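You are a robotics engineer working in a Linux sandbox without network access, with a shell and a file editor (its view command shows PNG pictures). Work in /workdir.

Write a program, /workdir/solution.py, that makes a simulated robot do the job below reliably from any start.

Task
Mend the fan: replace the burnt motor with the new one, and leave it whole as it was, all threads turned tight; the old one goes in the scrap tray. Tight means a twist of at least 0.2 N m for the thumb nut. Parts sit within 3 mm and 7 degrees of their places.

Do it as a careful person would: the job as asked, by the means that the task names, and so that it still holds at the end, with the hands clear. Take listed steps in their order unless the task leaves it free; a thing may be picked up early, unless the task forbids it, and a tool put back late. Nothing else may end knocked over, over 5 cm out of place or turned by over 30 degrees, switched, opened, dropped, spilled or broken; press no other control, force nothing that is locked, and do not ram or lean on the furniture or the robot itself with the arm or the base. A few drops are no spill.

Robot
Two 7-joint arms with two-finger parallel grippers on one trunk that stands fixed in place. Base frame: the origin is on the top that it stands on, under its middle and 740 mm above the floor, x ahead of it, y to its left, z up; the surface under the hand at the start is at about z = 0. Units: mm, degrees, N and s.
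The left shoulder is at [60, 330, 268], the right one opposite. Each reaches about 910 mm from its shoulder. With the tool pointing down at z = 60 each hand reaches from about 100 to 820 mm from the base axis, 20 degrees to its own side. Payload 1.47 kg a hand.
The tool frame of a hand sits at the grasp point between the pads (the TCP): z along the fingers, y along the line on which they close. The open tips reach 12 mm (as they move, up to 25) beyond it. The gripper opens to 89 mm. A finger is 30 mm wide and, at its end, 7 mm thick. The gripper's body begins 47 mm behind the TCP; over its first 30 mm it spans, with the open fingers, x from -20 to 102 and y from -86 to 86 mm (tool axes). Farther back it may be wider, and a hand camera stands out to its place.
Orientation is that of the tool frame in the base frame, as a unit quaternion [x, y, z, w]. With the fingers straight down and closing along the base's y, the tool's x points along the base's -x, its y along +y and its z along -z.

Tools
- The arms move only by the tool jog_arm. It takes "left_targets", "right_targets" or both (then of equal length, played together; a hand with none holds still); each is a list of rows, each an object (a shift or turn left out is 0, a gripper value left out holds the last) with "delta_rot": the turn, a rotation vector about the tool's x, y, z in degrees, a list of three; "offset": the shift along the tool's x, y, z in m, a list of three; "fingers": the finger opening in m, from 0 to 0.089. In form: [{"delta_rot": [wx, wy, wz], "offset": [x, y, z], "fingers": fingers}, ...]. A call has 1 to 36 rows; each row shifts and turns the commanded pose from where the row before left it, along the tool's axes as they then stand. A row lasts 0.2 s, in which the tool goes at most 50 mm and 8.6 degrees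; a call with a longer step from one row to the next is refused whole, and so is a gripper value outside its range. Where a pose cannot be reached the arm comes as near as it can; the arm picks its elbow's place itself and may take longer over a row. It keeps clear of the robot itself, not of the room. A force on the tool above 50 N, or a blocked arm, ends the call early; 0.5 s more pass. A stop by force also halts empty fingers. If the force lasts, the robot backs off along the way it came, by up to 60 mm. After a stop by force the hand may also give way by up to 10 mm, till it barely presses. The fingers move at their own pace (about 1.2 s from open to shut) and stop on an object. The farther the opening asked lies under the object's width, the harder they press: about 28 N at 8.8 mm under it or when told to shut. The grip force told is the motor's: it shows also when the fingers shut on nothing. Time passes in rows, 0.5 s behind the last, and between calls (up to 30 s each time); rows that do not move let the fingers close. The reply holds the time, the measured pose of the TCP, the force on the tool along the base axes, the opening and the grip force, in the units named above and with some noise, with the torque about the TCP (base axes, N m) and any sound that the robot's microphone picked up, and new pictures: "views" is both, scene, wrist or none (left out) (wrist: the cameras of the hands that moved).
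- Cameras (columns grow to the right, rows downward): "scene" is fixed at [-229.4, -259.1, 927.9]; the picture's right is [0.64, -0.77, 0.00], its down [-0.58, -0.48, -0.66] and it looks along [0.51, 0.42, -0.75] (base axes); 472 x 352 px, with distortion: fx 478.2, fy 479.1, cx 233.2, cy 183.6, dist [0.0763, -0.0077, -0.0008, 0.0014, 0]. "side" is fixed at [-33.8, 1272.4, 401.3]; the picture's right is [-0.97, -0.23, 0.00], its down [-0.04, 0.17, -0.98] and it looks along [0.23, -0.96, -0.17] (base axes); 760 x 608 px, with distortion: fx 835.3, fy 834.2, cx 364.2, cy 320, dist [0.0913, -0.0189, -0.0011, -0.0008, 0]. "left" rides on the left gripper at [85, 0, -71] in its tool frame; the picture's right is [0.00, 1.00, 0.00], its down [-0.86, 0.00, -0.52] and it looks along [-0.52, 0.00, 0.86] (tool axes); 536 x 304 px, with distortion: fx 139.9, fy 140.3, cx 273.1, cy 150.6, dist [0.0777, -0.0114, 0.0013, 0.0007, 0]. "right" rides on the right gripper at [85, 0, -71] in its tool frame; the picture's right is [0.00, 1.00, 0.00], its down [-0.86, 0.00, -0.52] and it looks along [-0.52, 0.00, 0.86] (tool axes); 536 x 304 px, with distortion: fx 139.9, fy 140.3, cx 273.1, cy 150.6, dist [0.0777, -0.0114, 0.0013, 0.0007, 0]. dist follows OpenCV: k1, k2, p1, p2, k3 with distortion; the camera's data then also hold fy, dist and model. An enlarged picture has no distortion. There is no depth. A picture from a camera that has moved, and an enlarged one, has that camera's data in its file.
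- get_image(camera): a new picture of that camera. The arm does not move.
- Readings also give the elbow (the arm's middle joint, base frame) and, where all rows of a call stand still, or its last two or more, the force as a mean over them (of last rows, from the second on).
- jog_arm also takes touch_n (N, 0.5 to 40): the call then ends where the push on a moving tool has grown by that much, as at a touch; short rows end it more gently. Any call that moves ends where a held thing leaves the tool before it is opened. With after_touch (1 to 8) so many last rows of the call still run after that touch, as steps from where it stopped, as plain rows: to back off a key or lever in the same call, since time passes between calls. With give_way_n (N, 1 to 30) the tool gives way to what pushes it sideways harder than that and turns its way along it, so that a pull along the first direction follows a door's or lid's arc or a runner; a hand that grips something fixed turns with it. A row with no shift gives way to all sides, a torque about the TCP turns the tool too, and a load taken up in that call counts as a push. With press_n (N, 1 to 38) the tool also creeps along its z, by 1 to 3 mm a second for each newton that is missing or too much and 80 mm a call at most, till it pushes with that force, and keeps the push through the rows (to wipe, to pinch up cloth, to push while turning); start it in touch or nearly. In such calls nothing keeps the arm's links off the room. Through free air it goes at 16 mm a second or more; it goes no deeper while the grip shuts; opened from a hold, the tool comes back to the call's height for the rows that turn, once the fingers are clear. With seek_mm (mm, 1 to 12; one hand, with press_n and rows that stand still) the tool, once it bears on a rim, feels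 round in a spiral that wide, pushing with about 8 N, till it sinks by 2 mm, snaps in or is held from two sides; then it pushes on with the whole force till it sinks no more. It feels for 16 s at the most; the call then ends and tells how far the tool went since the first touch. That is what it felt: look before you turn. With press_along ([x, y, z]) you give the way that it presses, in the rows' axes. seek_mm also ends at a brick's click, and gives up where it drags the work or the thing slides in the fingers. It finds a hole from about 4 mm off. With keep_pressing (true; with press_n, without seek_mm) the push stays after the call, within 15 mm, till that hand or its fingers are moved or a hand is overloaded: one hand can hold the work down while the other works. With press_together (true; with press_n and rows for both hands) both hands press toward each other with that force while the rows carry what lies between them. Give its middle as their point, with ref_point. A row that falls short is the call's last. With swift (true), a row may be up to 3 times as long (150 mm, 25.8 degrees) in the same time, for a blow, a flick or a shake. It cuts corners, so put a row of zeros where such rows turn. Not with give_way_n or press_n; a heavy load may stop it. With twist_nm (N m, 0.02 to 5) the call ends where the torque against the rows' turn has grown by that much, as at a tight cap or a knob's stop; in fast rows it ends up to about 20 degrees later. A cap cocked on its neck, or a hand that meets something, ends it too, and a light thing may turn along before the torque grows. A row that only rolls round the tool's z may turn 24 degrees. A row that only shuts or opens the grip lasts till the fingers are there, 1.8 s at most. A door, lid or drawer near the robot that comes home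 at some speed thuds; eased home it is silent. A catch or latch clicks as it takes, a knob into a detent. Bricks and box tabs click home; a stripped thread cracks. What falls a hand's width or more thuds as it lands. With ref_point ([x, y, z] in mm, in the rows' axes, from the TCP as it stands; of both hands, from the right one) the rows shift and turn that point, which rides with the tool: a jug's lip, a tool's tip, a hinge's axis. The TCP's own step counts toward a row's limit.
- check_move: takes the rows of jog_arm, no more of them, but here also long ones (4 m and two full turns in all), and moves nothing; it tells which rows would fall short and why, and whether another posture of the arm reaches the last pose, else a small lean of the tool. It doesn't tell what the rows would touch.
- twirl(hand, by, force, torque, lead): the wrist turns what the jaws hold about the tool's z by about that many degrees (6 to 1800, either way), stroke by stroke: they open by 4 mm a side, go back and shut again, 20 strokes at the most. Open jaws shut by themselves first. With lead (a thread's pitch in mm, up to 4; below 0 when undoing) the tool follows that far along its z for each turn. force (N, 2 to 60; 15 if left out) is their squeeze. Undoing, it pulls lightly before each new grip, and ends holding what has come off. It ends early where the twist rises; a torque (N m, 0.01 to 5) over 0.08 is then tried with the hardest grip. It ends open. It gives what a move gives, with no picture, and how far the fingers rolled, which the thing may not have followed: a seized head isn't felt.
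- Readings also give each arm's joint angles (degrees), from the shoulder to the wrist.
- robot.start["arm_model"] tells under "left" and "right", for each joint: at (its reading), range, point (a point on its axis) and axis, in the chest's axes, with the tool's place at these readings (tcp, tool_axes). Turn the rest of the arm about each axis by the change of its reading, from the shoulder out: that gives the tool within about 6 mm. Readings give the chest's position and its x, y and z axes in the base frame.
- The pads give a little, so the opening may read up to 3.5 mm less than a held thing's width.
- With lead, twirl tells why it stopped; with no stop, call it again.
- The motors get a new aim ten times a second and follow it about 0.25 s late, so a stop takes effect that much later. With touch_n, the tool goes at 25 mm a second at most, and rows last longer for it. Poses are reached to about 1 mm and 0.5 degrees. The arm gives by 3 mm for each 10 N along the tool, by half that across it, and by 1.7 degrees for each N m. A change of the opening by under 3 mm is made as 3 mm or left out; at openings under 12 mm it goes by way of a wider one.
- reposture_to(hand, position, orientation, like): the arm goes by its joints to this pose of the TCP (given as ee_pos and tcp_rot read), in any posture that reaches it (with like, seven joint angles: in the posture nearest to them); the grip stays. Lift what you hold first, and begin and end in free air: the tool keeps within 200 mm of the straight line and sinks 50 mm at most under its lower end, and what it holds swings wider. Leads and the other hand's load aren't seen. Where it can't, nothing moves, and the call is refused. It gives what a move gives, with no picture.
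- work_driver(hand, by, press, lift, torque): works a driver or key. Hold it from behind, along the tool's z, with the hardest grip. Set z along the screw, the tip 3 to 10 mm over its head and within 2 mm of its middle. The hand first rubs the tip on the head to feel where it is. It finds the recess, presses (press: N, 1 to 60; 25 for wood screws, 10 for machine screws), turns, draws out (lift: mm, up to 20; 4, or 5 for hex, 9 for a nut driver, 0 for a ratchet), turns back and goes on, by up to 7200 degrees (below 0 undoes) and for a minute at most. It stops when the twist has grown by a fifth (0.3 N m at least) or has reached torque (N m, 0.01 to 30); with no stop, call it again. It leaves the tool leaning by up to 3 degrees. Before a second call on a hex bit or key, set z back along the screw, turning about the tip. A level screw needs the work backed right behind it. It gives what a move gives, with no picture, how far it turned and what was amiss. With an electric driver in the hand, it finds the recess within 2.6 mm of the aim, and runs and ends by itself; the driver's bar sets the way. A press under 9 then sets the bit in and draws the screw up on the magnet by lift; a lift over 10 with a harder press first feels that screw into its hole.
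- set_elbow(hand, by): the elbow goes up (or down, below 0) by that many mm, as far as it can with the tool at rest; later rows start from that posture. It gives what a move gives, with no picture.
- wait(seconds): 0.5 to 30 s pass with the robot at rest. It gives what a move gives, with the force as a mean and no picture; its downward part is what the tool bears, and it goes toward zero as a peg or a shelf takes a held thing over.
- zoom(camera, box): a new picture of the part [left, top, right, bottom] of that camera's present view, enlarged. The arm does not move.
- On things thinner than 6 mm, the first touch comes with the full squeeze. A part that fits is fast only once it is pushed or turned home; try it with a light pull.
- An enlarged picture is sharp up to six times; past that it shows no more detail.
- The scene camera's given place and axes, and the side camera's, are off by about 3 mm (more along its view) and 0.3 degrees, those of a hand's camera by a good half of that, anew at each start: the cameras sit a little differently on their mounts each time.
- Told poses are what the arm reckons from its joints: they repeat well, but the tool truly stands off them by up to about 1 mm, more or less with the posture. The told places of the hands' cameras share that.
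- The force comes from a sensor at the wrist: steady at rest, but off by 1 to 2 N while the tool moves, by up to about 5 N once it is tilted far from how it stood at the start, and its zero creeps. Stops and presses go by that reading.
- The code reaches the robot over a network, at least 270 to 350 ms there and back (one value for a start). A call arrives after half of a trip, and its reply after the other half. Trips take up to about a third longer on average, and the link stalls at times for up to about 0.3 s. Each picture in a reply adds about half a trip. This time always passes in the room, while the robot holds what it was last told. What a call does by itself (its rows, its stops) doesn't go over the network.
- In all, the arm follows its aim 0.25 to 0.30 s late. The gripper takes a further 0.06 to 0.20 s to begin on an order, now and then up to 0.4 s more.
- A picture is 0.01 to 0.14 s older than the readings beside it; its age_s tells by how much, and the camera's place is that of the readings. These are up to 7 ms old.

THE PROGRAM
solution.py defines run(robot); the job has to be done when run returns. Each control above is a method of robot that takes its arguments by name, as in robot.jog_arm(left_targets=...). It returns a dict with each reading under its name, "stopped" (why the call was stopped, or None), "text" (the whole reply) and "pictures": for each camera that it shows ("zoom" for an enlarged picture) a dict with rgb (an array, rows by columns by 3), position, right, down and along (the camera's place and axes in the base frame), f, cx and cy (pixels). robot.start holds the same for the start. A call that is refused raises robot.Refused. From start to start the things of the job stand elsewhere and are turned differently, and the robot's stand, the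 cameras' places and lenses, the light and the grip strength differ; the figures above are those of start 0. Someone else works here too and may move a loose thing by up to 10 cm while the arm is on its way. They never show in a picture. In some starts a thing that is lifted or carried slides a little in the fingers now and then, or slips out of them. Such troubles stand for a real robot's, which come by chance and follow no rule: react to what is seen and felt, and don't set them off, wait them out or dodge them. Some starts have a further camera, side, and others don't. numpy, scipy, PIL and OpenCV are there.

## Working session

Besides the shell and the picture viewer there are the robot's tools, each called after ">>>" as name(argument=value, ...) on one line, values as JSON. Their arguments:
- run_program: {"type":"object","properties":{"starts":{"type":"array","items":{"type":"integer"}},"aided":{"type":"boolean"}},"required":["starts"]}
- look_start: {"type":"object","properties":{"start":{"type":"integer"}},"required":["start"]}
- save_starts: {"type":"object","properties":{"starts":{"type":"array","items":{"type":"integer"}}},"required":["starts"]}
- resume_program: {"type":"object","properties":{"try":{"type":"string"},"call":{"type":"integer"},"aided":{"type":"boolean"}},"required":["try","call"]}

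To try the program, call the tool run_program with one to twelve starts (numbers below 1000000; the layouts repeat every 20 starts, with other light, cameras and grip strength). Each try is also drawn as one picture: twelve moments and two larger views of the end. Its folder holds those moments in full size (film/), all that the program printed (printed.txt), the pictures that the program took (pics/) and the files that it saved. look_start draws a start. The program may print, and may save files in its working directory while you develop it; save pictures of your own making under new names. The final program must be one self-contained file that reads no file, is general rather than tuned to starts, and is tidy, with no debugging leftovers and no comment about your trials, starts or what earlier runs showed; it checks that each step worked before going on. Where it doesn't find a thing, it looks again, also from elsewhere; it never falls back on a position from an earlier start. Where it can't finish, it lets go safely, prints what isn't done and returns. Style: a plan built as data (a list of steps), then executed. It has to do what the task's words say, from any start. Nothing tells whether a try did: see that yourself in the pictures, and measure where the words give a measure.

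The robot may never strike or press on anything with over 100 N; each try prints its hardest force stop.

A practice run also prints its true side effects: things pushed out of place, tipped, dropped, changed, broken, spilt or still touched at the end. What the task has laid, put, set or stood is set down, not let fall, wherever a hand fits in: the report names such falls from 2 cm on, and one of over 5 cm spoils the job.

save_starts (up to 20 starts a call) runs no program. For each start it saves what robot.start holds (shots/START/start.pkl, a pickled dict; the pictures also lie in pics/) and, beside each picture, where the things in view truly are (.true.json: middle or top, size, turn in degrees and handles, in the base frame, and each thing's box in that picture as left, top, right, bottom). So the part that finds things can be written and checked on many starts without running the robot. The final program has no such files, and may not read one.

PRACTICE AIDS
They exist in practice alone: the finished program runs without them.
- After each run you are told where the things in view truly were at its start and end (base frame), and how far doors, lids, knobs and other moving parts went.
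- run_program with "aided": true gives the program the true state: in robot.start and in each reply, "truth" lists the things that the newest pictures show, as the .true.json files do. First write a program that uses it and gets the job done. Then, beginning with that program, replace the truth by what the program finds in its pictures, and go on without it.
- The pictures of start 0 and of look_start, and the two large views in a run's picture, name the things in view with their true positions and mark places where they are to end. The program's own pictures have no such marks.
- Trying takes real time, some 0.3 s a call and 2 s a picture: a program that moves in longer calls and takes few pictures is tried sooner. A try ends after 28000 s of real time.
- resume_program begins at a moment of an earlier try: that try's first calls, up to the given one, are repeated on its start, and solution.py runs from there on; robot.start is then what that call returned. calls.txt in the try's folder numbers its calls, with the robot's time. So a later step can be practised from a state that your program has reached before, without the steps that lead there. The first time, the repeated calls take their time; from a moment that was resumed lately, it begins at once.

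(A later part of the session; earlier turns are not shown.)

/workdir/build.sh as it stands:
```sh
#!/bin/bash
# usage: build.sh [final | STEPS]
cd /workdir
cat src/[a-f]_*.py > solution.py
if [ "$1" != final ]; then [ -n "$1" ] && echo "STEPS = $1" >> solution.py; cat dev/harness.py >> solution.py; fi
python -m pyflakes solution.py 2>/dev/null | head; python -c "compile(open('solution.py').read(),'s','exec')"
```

```bash
cd /workdir && cat src/e_room.py dev/harness.py
```

```text
# ------------------------------------------------------------------------------------ planning

HOVER = 205     # the TCP's height at which a hand and its load pass over the fan
HIGH = 380      # and over the leaflet
first = itemgetter(0)

# Ways for shut fingers to bear on the frame's plate from the side, below the guard: the place (x, y) on the
# plate, the hand's swing away from straight out, and its tilt.
HOLDS = [(36, 68, 0, -38), (40, 73, 15, -38), (38, 68, 0, 47), (40, 66, 15, 55), (36, 72, 30, 55)]


def above(pose):
    return pose.at_height(max(HOVER, pose.t[2]))


class Room:
    """What stands round the arms, and the choice of postures and ways that keep clear of it."""

    def __init__(self, arms, things):
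        self.arms, self.things = arms, things
        self.low, self.high = np.array([-600.0, -525]), np.array([640.0, 525])    # walls may begin here
        self.failures = []          # (arm, tool pose) that have not worked in the present step

    def other(self, arm):
        return self.arms[arm is self.arms[0]]

    def note(self, thing, pose):
        """Keep a thing's pose; the parts in the fan go with its frame."""
        thing.pose = pose
        for part in self.things.values():
            if part.place == "fan" and self.things["frame"].pose:
                part.pose = self.seat(part)

    def seat(self, part):
        return self.things["frame"].pose * part.seat

    def bodies(self, *but):
        return [(thing.shape, thing.pose) for thing in self.things.values()
                if thing.pose and thing.place not in ("hand", "lost") and thing not in but]

    def obstacles(self, arm, *but):
        other_hand = self.other(arm).station[1]
        return self.bodies(*but) + [(MAST, Pose()), (COLUMNS, Pose()), (gripper(0), other_hand), (WRIST, other_hand)]

    def elbow_room(self, arm, joints):
        """How many mm each posture has to spare towards the walls, the mast and the other arm."""
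        points, other = arm.skeleton(joints), self.other(arm)
        others = other.skeleton(other.station[0][None])[0]
        walls = np.minimum(points[..., :2] - self.low, self.high - points[..., :2]).min((1, 2)) - 125
        mast = MAST.distance(points[:, :-2]).min(1) - 75
        apart = np.linalg.norm(points[:, :-2, None] - others[:-2], axis=3).min((1, 2)) - 135
        return np.min([walls, mast, apart], 0)

    def strain(self, arm, joints):
        """How awkward each posture is; infinite where it must not be taken."""
        slack = np.minimum(joints - arm.limits[:, 0], arm.limits[:, 1] - joints)
        slack = np.column_stack([slack, joints[:, 3] - 35, np.abs(joints[:, 5]) - 8])
        spare = self.elbow_room(arm, joints)
        cost = 5 * (ramp(-slack, -25, -5) ** 2).sum(1) + 3 * ramp(-spare, -40, 0) ** 2 + (joints[:, 2] / 50) ** 2
        return np.where((slack.min(1) < 5) | (spare < 0), np.inf, cost)

    def postures(self, arm, poses, flipped):
        """Postures for the last of some poses that lie on one straight way, and the way's strain."""
        joints = arm.postures(poses[0], flipped)
        costs = np.zeros(len(joints))
        for pose in poses if len(joints) else ():
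            joints, reached = arm.solve(joints, pose)
            costs = np.where(reached, costs + self.strain(arm, joints), np.inf)
        return joints, costs

    def crowding(self, bodies, obstacles, least):
        gaps = np.array([gap(bodies, [obstacle]) for obstacle in obstacles])
        return np.inf if gaps.min() < least else 8 * ((1 - gaps / 25) ** 2).sum()

    def cost(self, arm, poses, opening, flipped, but=None):
        """How ill it suits an arm to work at the first of these poses, coming by way of the others."""
        cost = sum(20.0 for failed, pose in self.failures if failed is arm
                   and np.linalg.norm(pose.t - poses[0].t) + np.linalg.norm(pose.turn_to(poses[0])) < 40)
        for pose, least in zip(poses, (1.5, 8, 8)):
            cost += self.crowding([(gripper(round(opening)), pose), (WRIST, pose)], self.obstacles(arm, but), least)
        return cost + self.postures(arm, poses, flipped)[1].min(initial=np.inf) if cost < np.inf else cost

    def best_place(self, part, places, arm, grip, flipped):
        """The (cost, place) at which an arm best holds a part; the places come in order of liking."""
        best = (np.inf, None)
        for rank, place in enumerate(places):
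            if rank / 20 + 4 < best[0]:
                tool = place * grip.inverse
                cost = rank / 20 + self.cost(arm, [tool, above(tool)], part.handling.opening, flipped, part)
                best = min(best, (cost + np.linalg.norm(tool.t - arm.shoulder) / 300, place), key=first)
        return best

    def best_grip(self, part, onward=(), arms=None):
        """The (cost, arm, grip, flipped) with which a part is best taken and brought to one of the onward places."""
        best = (np.inf, None, None, False)
        for flipped, arm, grip in product((False, True), arms or self.arms, part.handling.grips()):
            cost = 10.0 * flipped + arm.resting + (180 - grip.lean) / 5
            for places in ([part.pose], onward):
                if places and cost < best[0]:
                    cost += self.best_place(part, places, arm, grip, flipped)[0]
            best = min(best, (cost, arm, grip, flipped), key=first)
        return best

    def best_hold(self, part):
        """The arm that best holds the frame's plate down while the other pulls a part, the poses of its
        way there in the frame's axes, and whether its wrist is flipped."""
        frame, holds = self.things["frame"], []
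        for (x, y, swing, tilt), mirror, side in product(HOLDS, (-1, 1), range(0, 360, 90)):
            out = upright(yaw=mirror * swing)([0, 1, 0])
            tool = hand_down([mirror * x, y, 6], mirror * swing - 90 * np.sign(tilt), tilt)
            tool = tool * Pose([15 * np.sign(tilt), 0, -24])
            way = [upright(yaw=side) * tool.shifted(out * far).raised(up) for far, up in ((0, 0), (42, 36), (48, 170))]
            poses = [frame.pose * pose for pose in way]
            if poses[-1].t[0] > frame.pose.t[0] - 100:
                holds += [(self.cost(arm, poses, 0, flipped, frame) + 4 * (tilt > 0) + 20 * flipped, arm, way, flipped)
                          for arm, flipped in product(self.arms, (False, True))]
        best = (np.inf,)
        for cost, arm, way, flipped in sorted(holds, key=first):
            if cost + 3 < best[0]:
                joints, costs = self.postures(arm, [frame.pose * pose for pose in way + way[:1]], flipped)
                station, arm.station = arm.station, (joints[costs.argmin()], frame.pose * way[0])
                cost += self.best_grip(part, arms=[self.other(arm)])[0]
                arm.station, best = station, min(best, (cost, arm, way, flipped), key=first)
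        if best[0] == np.inf:
            raise Trouble("no hand can hold the fan down")
        return best[1:]

    # Travel

    def is_clear(self, arm, start, end):
        """Whether the arm can go evenly by its joints from one posture to another."""
        joints = np.linspace(start, end, int(np.abs((end - start) / [4, 4, 4, 4, 8, 8, 12]).max()) + 3)
        poses, spare, other = arm.tool_poses(joints), self.elbow_room(arm, joints), self.other(arm)
        if (spare.min() < min(0, spare[0], spare[-1]) - 3
                or min(pose.t[2] for pose in poses) < min(poses[0].t[2], poses[-1].t[2]) - 40
                or arm.load and min(pose.lean for pose in poses) < 135):
            return False
        obstacles = self.obstacles(arm) + other.bodies(other.pose)
        least = min(gap(arm.bodies(pose), obstacles, 20) for pose in (poses[0], poses[-1])) - 3
        return all(gap(arm.bodies(pose), obstacles) > least for pose in poses)

    def route(self, arm, end):
        """A clear chain of postures from the present one to end: direct, lifted, or by some detour."""
        start = arm.joints
        ends = np.array([start, end])
        low = arm.tool_poses(ends)
        high = [pose.at_height(max(pose.t[2], HIGH - 60 * (joints[5] < 0))) for pose, joints in zip(low, ends)]
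        up, down = (arm.solve(joints[None], pose)[0][0] for joints, pose in zip(ends, high))
        halfway = []
        for (a, b), joints in ((low, ends.mean(0)[None]), (high, (up + down)[None] / 2)):
            halfway.append(arm.solve(joints, Pose((a.t + b.t) / 2, arm.tool_poses(joints)[0].R))[0][0])
        detours = np.random.default_rng(0).normal(size=(200, 7)) * [40, 25, 20, 20, 25, 10, 0]
        detours = (up + down) / 2 + detours * np.linspace(0.3, 1.5, 200)[:, None]
        for vias in ([], halfway[:1], [up], [down], [up, down], *([up, via, down] for via in (halfway[1], *detours))):
            chain = [start, *vias, end]
            legs = sorted(zip(chain, chain[1:]), key=lambda leg: -np.abs(leg[1] - leg[0]).max())
            if (all((arm.limits[:, 0] + 5 < via).all() and (via < arm.limits[:, 1] - 5).all() for via in vias)
                    and all(self.is_clear(arm, *leg) for leg in legs)):
                return chain
        return None

    def travel(self, arm, *poses):
        """Bring a hand through free air to the last of these poses, in a posture that suits them all."""
        other = self.other(arm)
        if not other.resting and not other.way_back:
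            self.rest(other)
        self.go(arm, poses)

    def go(self, arm, poses):
        joints, costs = self.postures(arm, poses, arm.flipped)
        costs = costs + np.abs(joints - arm.joints)[:, :6].sum(1) / 200
        for choice in np.argsort(costs)[:min(5, np.isfinite(costs).sum())]:
            if np.abs(joints[choice] - arm.joints).max() < 12:
                return arm.settle(poses[-1], within=2)
            chain = self.route(arm, joints[choice])
            if chain:
                steps = [np.linspace(a, b, int(np.abs(b - a)[:6].max() / 75) + 2)[1:] for a, b in zip(chain, chain[1:])]
                steps = np.vstack(steps)
                steps = steps[np.r_[np.abs(np.diff(steps, axis=0)).max(1) > 2, True]]
                for pose, posture in zip(arm.tool_poses(steps)[:-1] + [poses[-1]], steps):
                    arm.swing(pose, posture)
                return
        raise Trouble(f"the {arm.side} arm has no clear way")

    def rest(self, arm):
        """Put an arm out of the other's way, where its camera overlooks the table."""
        end = self.high[1] if arm.outward > 0 else -self.low[1]
        aside = np.clip(end - 150 - abs(arm.shoulder[1]), 0, 260)
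        place = arm.shoulder[:2] + [np.sqrt(370 ** 2 - aside ** 2), arm.outward * aside]
        arm.flipped = False
        self.go(arm, [hand_down([*place, HIGH], arm.outward * aside / 4)])
        arm.resting, arm.rest_posture, arm.station = True, arm.joints, (arm.joints, arm.pose)


# ===== development harness (not part of the final program) =====
import pickle as _pk, time as _tm, sys as _sys, os as _os
np.set_printoptions(precision=1, suppress=True, linewidth=220)
cv2.setNumThreads(1)
_log = open("log.txt", "w", buffering=1); _S = dict(n=0, truth={}, job=None, t0=_tm.time(), fits=[], pic=0)
def _say(*a): print(*a, file=_log)
def _p(p): return f"{p.t} y{p.yaw:.1f}" + (f" l{p.lean:.1f}" if p.lean > .3 else "")
_TN = {"frame": "fan frame", "tray": "scrap tray", "bridge": "motor bridge", "first nut": "thumb nut", "second nut": "thumb nut", "wheel": "fan wheel", "guard": "fan guard"}
def _vs(thing, pose):
    ts = _S["truth"].get(_TN.get(thing.name, thing.name))
    if not ts: return ""
    out = []
    for t in ts:
        off = {"new motor": (-14, 0, 0), "burnt motor": (-14, 0, 0), "fan wheel": (-0.6, 1.2, 0)}.get(t["name"], (0, 0, 0))
        tp = upright(*t["centre"][:2], t["foot_top_z"][0], t["yaw"] + 90) * Pose(off)
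        out.append((np.linalg.norm(pose.t - tp.t), f" ERR {pose.t - tp.t} {wrap(pose.yaw - tp.yaw, max(thing.shape.period, 1)):.1f} tilt {t['tilt']}"))
    return min(out)[1]
_call = Link.call
def _logged(self, control, **kw):
    try: r = _call(self, control, **kw)
    except Trouble as e:
        _S["n"] += 1; _say(f"  [{_S['n']}] REFUSED {control} {e}"); raise
    _S["n"] += 1
    if r.get("pictures") and r.get("truth") is not None:
        _S["truth"] = {}
        for t in r["truth"]: _S["truth"].setdefault(t["name"], []).append(t)
    if control in ("zoom", "get_image"):
        _S["pic"] = _S["n"]; return r
    if control == "check_move":
        if "every row" not in r["text"]: _say(f"  [{_S['n']}] check_move {r['text']}")
        return r
    side = kw.get("hand") or ("left" if "left_targets" in kw else "right")
    g = lambda k: np.array(self.readings[f"{side}_{k}"], float)
    R = Rotation.from_quat(g("tcp_rot")).as_matrix()
    rows = kw.get(side + "_targets", [])
    opts = {k: v for k, v in kw.items() if k not in (side + "_targets", "hand", "position", "orientation", "like")}
    fing = [row["fingers"] for row in rows if "fingers" in row]
    extra = [l for l in r["text"].split("\n") if not l.startswith(("left_", "right_", "chest", "time_s", "head pan", "stopped in row", "stops so far"))]
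    _say(f"  [{_S['n']}] t={self.readings['time_s']:.0f} {side[0]} {control[:4]}{len(rows) or ''} {opts or ''}{fing or ''} p={g('ee_pos')} y{np.degrees(np.arctan2(R[1,0],R[0,0])):.0f} l{180-Pose(R=R).lean:.1f} F={g('contact_force')} w={g('grip_width')} g={g('gripper_force')} j={g('joint angles').round().astype(int)} {(r['stopped'] or '')[:100]} {' | '.join(extra)[:160]}")
    return r
Link.call = _logged
_fit = fit
def fit(view, shape, guess, play, others=(), axes=np.eye(3)):
    pose, score = _fit(view, shape, guess, play, others, axes)
    job = _S["job"]; cands = [t for t in job.things.values() if t.shape is shape]
    thing = min(cands, key=lambda t: np.linalg.norm(t.pose.t - guess.t) if t.pose and t.place != "hand" else 0 if t.place == "hand" and guess.t[2] > 100 else 999)
    who = _sys._getframe(1).f_code.co_name
    _say(f"    fit {who} #{_S['pic']} {thing.name} s={score:.2f} like={likeness(view, shape, pose):.2f} {_p(pose)} d={(pose.t - guess.t) @ axes} {guess.turn_to(pose)}{_vs(thing, pose)}")
    names = {id(v): k for k, v in globals().items() if isinstance(v, Shape)}
    _S["fits"].append(dict(n=_S["pic"], who=who, shape=names[id(shape)], guess=(guess.t, guess.R), pose=(pose.t, pose.R), play=list(play), axes=axes, score=score,
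        others=[(names.get(id(s)), p.t, p.R) for s, p in others], camera=(view.camera.t, view.camera.R), fingers=[(s.boxes[1, 1].max(), p.t, p.R) for s, p in view.fingers], truth=_S["truth"]))
    return pose, score
_calibrate = calibrate
def calibrate(*a):
    m, p = _calibrate(*a); _say("    mount", m.round(2).tolist(), _p(p), _vs(_S["job"].frame, p)); return m, p
_search = Chart.search
def _searched(self, shape, *a, **k):
    r = _search(self, shape, *a, **k); _say("    search", [k for k, v in globals().items() if v is shape], [(round(s, 2), p.t[:2].round().tolist(), round(p.yaw)) for s, p in r]); return r
Chart.search = _searched
_carry_out = Job.carry_out
def _carried(self, step, names):
    _S["job"] = self
    _say(f"== {step.__name__} {names} call {_S['n']} real {_tm.time() - _S['t0']:.0f} cpu {_tm.process_time():.0f}")
    try: return _carry_out(self, step, names)
    finally:
        _pk.dump(_S["fits"], open("fits.pkl", "wb"))
        _pk.dump(dict(things={k: (t.pose and (t.pose.t, t.pose.R), t.seat and (t.seat.t, t.seat.R), t.place, t.tight) for k, t in self.things.items()},
                      mounts=[a.mount for a in self.arms], low=self.room.low, high=self.room.high), open(f"state_{_S['n']:04d}.pkl", "wb"))
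_print = print
def print(*a, **k):
    _print(*a, **k)
    if "file" not in k: _print("!!", *a, file=_log)
if globals().get("STEPS"): PLAN = PLAN[:STEPS]
```

```bash
cd /workdir && cat src/f_job.py
```

```text
# ------------------------------------------------------------------------------------- finding

TABLE = (-100, -800), (700, 900)
LOOKOUTS = [((420, 200, HIGH), 0), ((300, 420, 300), 60), ((400, 60, 320), 90), ((330, 250, 300), 150)]


class Finder:
    """Finds things with the hand cameras and notes their poses in the room."""

    def __init__(self, room):
        self.room, self.frame = room, room.things["frame"]

    def covers(self, arm, *but):
        """The bodies that may hide something from a hand's camera."""
        return self.room.bodies(self.room.things["leaflet"], *but) + arm.bodies(arm.pose)[2:]

    def confirm(self, arm, thing, guess, play=8.0):
        """Look closely at where a thing is thought to stand, and note its pose if it is there."""
        shape = thing.shape
        view = arm.look(guess(shape.points), margin=play + 6)
        turn = min(np.degrees(play / shape.radius), 12) * (shape.period > 1)
        pose, score = fit(view, shape, guess, [play, play, 0, 0, 0, turn], self.covers(arm, thing))
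        if score < 0.45 or (not arm.load and likeness(view, shape, pose) < 0.1):
            return False
        self.room.note(thing, pose)
        return True

    def search(self, arms, chart, thing):
        """Try the likeliest places for a thing on a chart, with the nearest camera first."""
        for score, guess in chart.search(thing.shape):
            taken = any(np.linalg.norm((pose.t - guess.t)[:2]) < 15 and pose.t[2] < 3
                        for _, pose in self.room.bodies(thing))
            if score < 0.1 or taken:
                continue
            if thing.pose:
                guess = upright(*guess.t, thing.pose.yaw + wrap(guess.yaw - thing.pose.yaw, thing.shape.period))
            if thing.shape is LEAFLET:
                self.room.note(thing, guess)
                return True
            if any(self.confirm(arm, thing, guess, 12)
                   for arm in sorted(arms, key=lambda arm: np.linalg.norm(arm.pose.t - guess.t))):
                return True
        return False

    def overlook(self):
        """A chart of the table from where the hands are."""
        return Chart([arm.look() for arm in self.room.arms], *TABLE, 3)

    def survey(self, missing):
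        """Look over the whole table, from more and more places, till these things are found."""
        for arm in self.room.arms:
            self.room.rest(arm)
        chart = self.overlook()
        self.note_walls(chart)
        missing = [thing for thing in missing if not self.search(self.room.arms, chart, thing)]
        for ((x, y, z), yaw), arm in product(LOOKOUTS, self.room.arms):
            if not missing:
                return
            try:
                self.room.travel(arm, hand_down([x, arm.outward * y, z if self.room.things["leaflet"].pose else HIGH],
                                                arm.outward * yaw))
            except Trouble:
                continue
            chart = Chart(chart.views + [arm.look()], *TABLE, 3)
            missing = [thing for thing in missing if not self.search([arm], chart, thing)]
        if missing:
            raise Trouble(f"the {missing[0].name} is not to be found")

    def note_walls(self, chart):
        """There is no wall above the mat."""
        mat = chart.layer("mat", 0) > 0.8
        xs, ys = chart.grid[mat.sum(1) > 60, 0, 0], chart.grid[0, mat.sum(0) > 60, 1]
        if len(xs) and len(ys):
            self.room.low[1] = min(self.room.low[1], ys.min())
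            self.room.high = np.maximum(self.room.high, [xs.max(), ys.max()])

    def check(self, arm, thing):
        """Look at a thing once more.  If it is not where it was, find it and ask for a new start."""
        before = thing.pose
        if self.confirm(arm, thing, before):
            return
        near = before.t[:2] - 170, before.t[:2] + 170
        if not self.search([arm], Chart([arm.look(before(thing.shape.points), margin=120)], *near, 2), thing):
            self.room.go(arm, [above(arm.pose)])
            self.survey([thing])
        raise Moved(f"the {thing.name} has been moved")

    def bare_places(self, arm):
        """Poses in which an arm's load would stand free on the mat, the handiest first."""
        chart, shape = self.overlook(), arm.load.shape
        free = distance_transform_edt(chart.layer("mat", 0) > 0.5) * chart.cell
        spots = chart.grid[::7, ::7][free[::7, ::7] > 45]
        reach = np.linalg.norm(spots - arm.shoulder[:2], axis=1)
        awkward = np.abs(reach - np.clip(reach, 290, 520)) + 2 * np.maximum(0, 150 - spots[:, 0])
        spots = spots[np.argsort(np.linalg.norm(spots - self.frame.pose.t[:2], axis=1) + 3 * awkward)]
        places = (upright(*spot, 0, yaw) for spot in spots for yaw in range(0, 360, 45))
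        return list(islice((place for place in places if chart.lookup(free, place(shape.points[::3])).min() > 33), 400))

    def check_grip(self, arm):
        """See how the load lies in the fingers."""
        part, held = arm.load, arm.pose * arm.grip
        view = arm.look(held(part.shape.points), margin=8)
        twist = 3 * (part.shape.period > 1)
        snug, snug_score = fit(view, part.shape, held, [1.5, 0.7, 0.3, 0.3, 1, twist], axes=arm.pose.R)
        slid, slid_score = fit(view, part.shape, held, [6, 0.7, 8, 1, 12, 2 * twist], axes=arm.pose.R)
        if max(snug_score, slid_score) < 0.4:
            raise Trouble(f"the {part.name} lies askew in the fingers")
        arm.grip = arm.pose.inverse * (slid if slid_score > snug_score + 0.06 else snug)

    def sits(self, arm, part):
        """Whether the camera shows a part in its place in the fan."""
        self.check(arm, self.frame)
        seat = self.room.seat(part)
        view = arm.look(seat(part.shape.points), margin=10)
        twist = 5 * (part.shape.period > 1)
        pose, score = fit(view, part.shape, seat, [0.5, 0.5, 8, 4, 4, twist], self.covers(arm, part))
        return score > 0.35 and abs(pose.t[2] - seat.t[2]) < 3 and pose.lean < 6


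# ----------------------------------------------------------------------------------------- job

class Job:
    """The steps of the plan.  Each goes on from the state it finds, so it can be begun again."""

    def __init__(self, robot):
        link = Link(robot)
        self.arms = [Arm(link, side) for side in ("left", "right")]
        self.things = list_things()
        self.frame = self.things["frame"]
        self.room = Room(self.arms, self.things)
        self.finder = Finder(self.room)
        self.working = None         # the arm that is at work, and the tool pose it is making for

    @property
    def carrier(self):
        return next((arm for arm in self.arms if arm.load), None)

    # Getting to know the table and the fan

    def survey(self, *things):
        for arm in self.arms:
            arm.move(arm.aim.at_height(max(HIGH, arm.aim.t[2])))
        self.finder.survey(things)

    def calibrate(self, frame):
        """Learn how each camera sits on its hand, by looking at the fan from several sides."""
        for arm in self.arms:
            poses = [hand_down(frame.pose([0, 0, HOVER + 25]), yaw) for yaw in range(0, 360, 15)]
            costs = np.array([self.room.cost(arm, [pose], 89, False) for pose in poses])
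            best = np.argmin(costs + np.roll(costs, -12))
            views = []
            for pose in (poses[best], poses[(best + 12) % 24]):
                self.room.travel(arm, pose)
                self.finder.check(arm, frame)
                views.append(arm.look(frame.pose(FRAME.points), margin=8))
            arm.mount, pose = calibrate(views, FRAME, frame.pose)
            self.room.note(frame, pose)

    def note_yaw(self, part):
        """See how a part is turned in the fan."""
        _, arm, grip, arm.flipped = self.room.best_grip(part)
        self.room.travel(arm, above(part.pose * grip.inverse))
        self.finder.check(arm, self.frame)
        view, covers = arm.look(part.pose(part.shape.points), margin=8), self.finder.covers(arm, part)
        fits = [fit(view, part.shape, part.pose * upright(yaw=yaw), [1, 1, 0, 0, 0, 8], covers)
                for yaw in range(0, part.shape.period, 12)]
        pose, score = max(fits, key=lambda found: found[1])
        if score < 0.4:
            raise Trouble(f"the {part.name} is not seen in the fan")
        part.seat = upright(*part.seat.t, pose.yaw - self.frame.pose.yaw)
        self.room.note(self.frame, self.frame.pose)

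    def note_layout(self, *parts):
        """The frame looks the same from its four sides; the parts in it tell which is which."""
        arm = min(self.arms, key=lambda arm: arm.resting)
        poses = [hand_down(self.frame.pose([0, 0, HOVER]), yaw) for yaw in range(0, 360, 30)]
        self.room.travel(arm, min(poses, key=lambda pose: self.room.cost(arm, [pose], 89, arm.flipped)))
        self.finder.check(arm, self.frame)
        view, scores = arm.look(self.frame.pose(circle(70, 40)), margin=8), {}
        for turn in range(0, 360, 90):
            bodies = [(part.shape, self.frame.pose * upright(yaw=turn) * part.seat) for part in parts]
            scores[turn] = np.mean([fit(view, *body, [1, 1, 0, 0, 0, 1], [b for b in bodies if b is not body])[1]
                                    for body in bodies])
        turn = max(scores, key=scores.get)
        if scores[turn] < 0.5:
            raise Trouble("the parts in the fan are not seen")
        for thing in self.things.values():
            if thing.seat and thing not in parts and thing.shape in (GUARD, WHEEL):
                thing.seat = upright(yaw=-turn) * thing.seat
        self.room.note(self.frame, self.frame.pose * upright(yaw=turn))

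    # Taking hold and letting go

    def reach(self, part, places=(), arms=None):
        """Bring an open hand round a part, in a grip that also suits the places it will go to."""
        _, arm, grip, flipped = self.room.best_grip(part, places, arms)
        if arm is None:
            raise Trouble(f"no hand can get at the {part.name}")
        tool, arm.flipped, arm.grip = part.pose * grip.inverse, flipped, grip
        self.working = arm, tool
        self.room.travel(arm, tool, above(tool))
        arm.set_fingers(part.handling.opening)
        self.finder.check(arm, self.frame if part.place == "fan" else part)
        if part.place != "fan":
            arm.settle((part.pose * grip.inverse).at_height(125))
            self.finder.check(arm, part)
        tool = part.pose * grip.inverse
        if not arm.can_move(tool):
            raise Trouble(f"the {arm.side} hand cannot go down to the {part.name}")
        arm.settle(tool.raised(min(part.shape.high[2] + 10, 75)))
        if arm.move(tool, step=4, touch=6):
            raise Trouble(f"the fingers met something on their way to the {part.name}")
        arm.settle(tool)
        return arm

    def grasp(self, arm, part):
        arm.set_fingers(part.handling.squeeze)
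        if not arm.holds(part):
            raise Trouble(f"the fingers missed the {part.name}")
        arm.load, part.place = part, "hand"

    def release(self, arm, place):
        part, arm.load = arm.load, None
        part.place = place
        self.room.note(part, arm.pose * arm.grip)
        arm.set_fingers(part.handling.opening)

    def rise(self, arm):
        """Go straight up to the height of travel, slowly at first."""
        if arm.pose.t[2] < HOVER - 3:
            if arm.move(arm.aim.raised(12), step=3, touch=12):
                raise Trouble(f"the {arm.side} hand is caught")
            arm.move(above(arm.aim), step=20)

    def fetch(self, part, places):
        """Get a part into a hand, in a grip that suits one of these places.  Where it stands
        awkwardly for that, it is first put down somewhere else."""
        self.recover(part)
        for _ in range(3):
            if part.place == "table":
                arm = self.reach(part, places if self.room.best_grip(part, places)[1] else ())
                self.grasp(arm, part)
                self.rise(arm)
            arm = self.carrier
            if self.room.best_place(part, places, arm, arm.grip, arm.flipped)[1]:
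                return
            self.park(part)
        raise Trouble(f"no grip suits the {part.name}")

    def carry(self, places):
        """Bring the load above the best of these places."""
        arm = self.carrier
        _, place = self.room.best_place(arm.load, places, arm, arm.grip, arm.flipped)
        if place is None:
            raise Trouble(f"the {arm.load.name} cannot be brought to its place")
        tool = place * arm.grip.inverse
        self.working = arm, tool
        self.room.travel(arm, tool, above(tool))
        return arm, place

    def lower(self, arm, place, where):
        """Set the load down from above place, by touch."""
        part, tool = arm.load, place * arm.grip.inverse
        if not arm.can_move(tool):
            raise Trouble(f"the {arm.side} hand cannot go down there")
        arm.move(tool.raised(45), step=25)
        touched = arm.move(tool.raised(12), step=5, touch=4) or arm.move(tool.raised(-6), step=1.5, touch=2.5)
        if not touched or arm.pose.t[2] > tool.t[2] + 10:
            raise Trouble(f"the {part.name} did not come to stand")
        self.release(arm, where)
        part.pose = upright(*part.pose.t[:2], place.t[2], part.pose.yaw)
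        self.rise(arm)

    def park(self, part):
        """Put a part that is in the hand down on the mat."""
        arm, place = self.carry(self.finder.bare_places(self.carrier))
        self.lower(arm, place, "table")
        self.finder.check(arm, part)

    def hold_down(self, part):
        """Hold the frame down with one hand, so that the other can pull a part off."""
        arm, way, flipped = self.room.best_hold(part)
        self.working, arm.flipped = (arm, self.frame.pose * way[0]), flipped
        self.room.travel(arm, *(self.frame.pose * pose for pose in way))
        arm.set_fingers(0)
        self.finder.check(arm, self.frame)
        tool, *way = (self.frame.pose * pose for pose in way)
        arm.move(way[0], step=25)
        arm.way_back = [tool.raised(10), *way]
        if (arm.move(tool.raised(8), step=5, touch=5) or not arm.move(tool.raised(-5), step=1.5, touch=3)
                or abs(arm.pose.t[2] - tool.t[2]) > 5):
            raise Trouble("the fingers did not come to bear on the frame")
        arm.push(np.array([0, 0, 35.0]))
        arm.station = arm.joints, arm.pose
        return arm

    def end_hold(self, arm):
        way, arm.way_back = arm.way_back, []
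        arm.station = arm.rest_posture, arm.tool_poses(arm.rest_posture[None])[0]
        for pose, step in zip(way, (4, 15, 30)):
            arm.move(pose, step=step)

    def recover(self, part):
        """Find a part that has left the fingers."""
        if part.place == "lost":
            arm = self.working[0]
            if self.finder.sits(arm, part):
                part.place = "fan"
            else:
                part.place = "table"
                self.finder.check(arm, part)
            self.room.note(part, part.pose)

    # Taking the fan apart

    def pull(self, part, places=()):
        """Draw a part straight up out of the fan."""
        holder = self.hold_down(part) if part.tight else None
        arm = self.reach(part, places, [self.room.other(holder)] if holder else None)
        self.grasp(arm, part)
        if holder:
            arm.move(arm.aim.raised(22), step=1.5)
        elif arm.move(arm.aim.raised(part.handling.lead), step=2.5, touch=9):
            arm.push(np.zeros(3))
            self.release(arm, "fan")
            part.tight = True
            raise Trouble(f"the {part.name} sits tight")
        self.rise(arm)
        if holder:
            self.end_hold(holder)

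    def take_off(self, part):
        self.recover(part)
        if part.place == "fan":
            self.pull(part)
        if part.place == "hand":
            self.park(part)

    def unscrew(self, nut):
        self.recover(nut)
        if nut.place == "fan":
            arm = self.reach(nut)
            for _ in range(5):
                stopped = arm.twirl(by=-1800, force=30, lead=-1.0)["stopped"]
                if stopped:
                    break
            if not stopped or "come off" not in stopped or not arm.holds(nut):
                raise Trouble(f"the {nut.name} has not come off: {stopped}")
            arm.load, nut.place = nut, "hand"
            self.rise(arm)
        if nut.place == "hand":
            self.park(nut)

    def scrap(self, motor):
        tray = self.things["tray"]
        spots = sorted(product((-22, 0, 22), repeat=2), key=np.linalg.norm)
        places = [upright(x, y, 4, yaw) for x, y in spots for yaw in range(0, 360, 45)]
        places = [tray.pose * place for place in places if gap([(motor.shape, place)], [(TRAY, Pose())]) > 8]
        self.recover(motor)
        if motor.place == "fan":
            self.pull(motor, places if self.room.best_grip(motor, places)[1] else ())
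        self.fetch(motor, places)
        arm, place = self.carry(places)
        inside = tray.pose.inverse * place
        self.finder.check(arm, tray)
        self.lower(arm, tray.pose * inside, "tray")

    # Building it up again

    def offer(self, part, rest_at=0.0):
        """Bring a part down into the fan till it touches, rest_at mm above its seat at the most."""
        self.fetch(part, [self.room.seat(part)])
        arm, _ = self.carry([self.room.seat(part)])
        for dx, dy in ((0, 0), (0, 0), (1, 0), (-1, 0), (0, 1), (0, -1)):
            self.finder.check(arm, self.frame)
            self.finder.check_grip(arm)
            tool = (self.room.seat(part) * arm.grip.inverse).shifted([dx, dy, 0])
            if not arm.can_move(tool):
                raise Trouble(f"the {arm.side} hand cannot go down into the fan")
            arm.settle(tool.raised(part.handling.lead + 12), within=0.4)
            if arm.move(tool.raised(-3), step=2, touch=4) and arm.pose.t[2] < tool.t[2] + rest_at + 2.5:
                return arm, tool
            self.rise(arm)
        raise Trouble(f"the {part.name} does not go into its place")

    def leave(self, arm, part):
        self.release(arm, "fan")
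        self.rise(arm)
        if not self.finder.sits(arm, part):
            print(f"the {part.name} does not sit in its place")

    def put_in(self, part):
        if part.place != "fan":
            arm, _ = self.offer(part)
            self.leave(arm, part)

    def snap_on(self, part):
        if part.place != "fan":
            arm, tool = self.offer(part, rest_at=5.5)
            for force in (12, 24, 34, 42):
                if arm.push(np.array([0, 0, force]), rounds=2, until="heard"):
                    break
            arm.push(np.zeros(3))
            if not arm.move(arm.aim.raised(6), step=0.5, touch=3):
                raise Trouble(f"the {part.name} has not caught")
            arm.push(np.zeros(3))
            self.leave(arm, part)

    def screw_on(self, nut):
        if nut.place != "fan":
            arm, tool = self.offer(nut, rest_at=8.5)
            self.release(arm, "fan")
            for _ in range(5):
                stopped = arm.twirl(by=1800, force=30, lead=1.0, torque=0.3)["stopped"]
                if stopped:
                    break
            if not stopped or "twist" not in stopped or arm.pose.t[2] > tool.t[2] + 3:
                raise Trouble(f"the {nut.name} is not tight: {stopped}")
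            self.rise(arm)
            if not self.finder.sits(arm, nut):
                print(f"the {nut.name} does not sit in its place")

    def clear_hands(self):
        for arm in self.arms:
            self.room.rest(arm)

    # Going through the plan

    def back_off(self):
        """Get both hands up into free air."""
        for arm in sorted(self.arms, key=lambda arm: bool(arm.way_back)):
            if arm.way_back:
                self.end_hold(arm)
            elif arm.pose.t[2] < HOVER - 3:
                if not arm.load and arm.read("gripper_force") > 3:
                    arm.set_fingers(min(89, arm.opening + 14))
                self.rise(arm)

    def carry_out(self, step, names):
        """Do one step, beginning it again where it goes wrong."""
        self.room.failures = []
        for tries_left in range(6, -1, -1):
            try:
                self.back_off()
                return step(self, *(self.things[name] for name in names))
            except Trouble as trouble:
                if not tries_left:
                    raise
                print(f"Beginning a step again: {trouble}")
                if self.working and not isinstance(trouble, (Moved, Slipped)):
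                    self.room.failures.append(self.working)

    def give_up(self):
        """Put down what is held and draw back, as far as that can be done."""
        for action in (self.back_off, lambda: self.carrier and self.park(self.carrier.load), self.clear_hands):
            try:
                action()
            except Trouble as trouble:
                print(f"While drawing back: {trouble}")


PLAN = [
    (Job.survey, "leaflet", "frame", "tray", "new motor"),
    (Job.calibrate, "frame"),
    (Job.take_off, "guard"),
    (Job.note_yaw, "wheel"),
    (Job.take_off, "wheel"),
    (Job.note_layout, "burnt motor", "bridge", "first nut", "second nut"),
    (Job.unscrew, "first nut"),
    (Job.unscrew, "second nut"),
    (Job.take_off, "bridge"),
    (Job.take_off, "grommet"),
    (Job.scrap, "burnt motor"),
    (Job.put_in, "new motor"),
    (Job.put_in, "grommet"),
    (Job.put_in, "bridge"),
    (Job.screw_on, "first nut"),
    (Job.screw_on, "second nut"),
    (Job.put_in, "wheel"),
    (Job.snap_on, "guard"),
    (Job.clear_hands,),
]


def run(robot):
    job = Job(robot)
    for done, (step, *names) in enumerate(PLAN):
        try:
            job.carry_out(step, names)
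        except Trouble as trouble:
            print(f"Giving up: {trouble}")
            job.give_up()
            print("Not done:", "; ".join(f"{step.__name__} {', '.join(names)}".replace("_", " ").strip()
                                         for step, *names in PLAN[done:]))
            return
    print("The fan is mended.")
```

```bash
cd /workdir && ./build.sh 6 && tail -3 solution.py
```

```text
    _print(*a, **k)
    if "file" not in k: _print("!!", *a, file=_log)
if globals().get("STEPS"): PLAN = PLAN[:STEPS]
```

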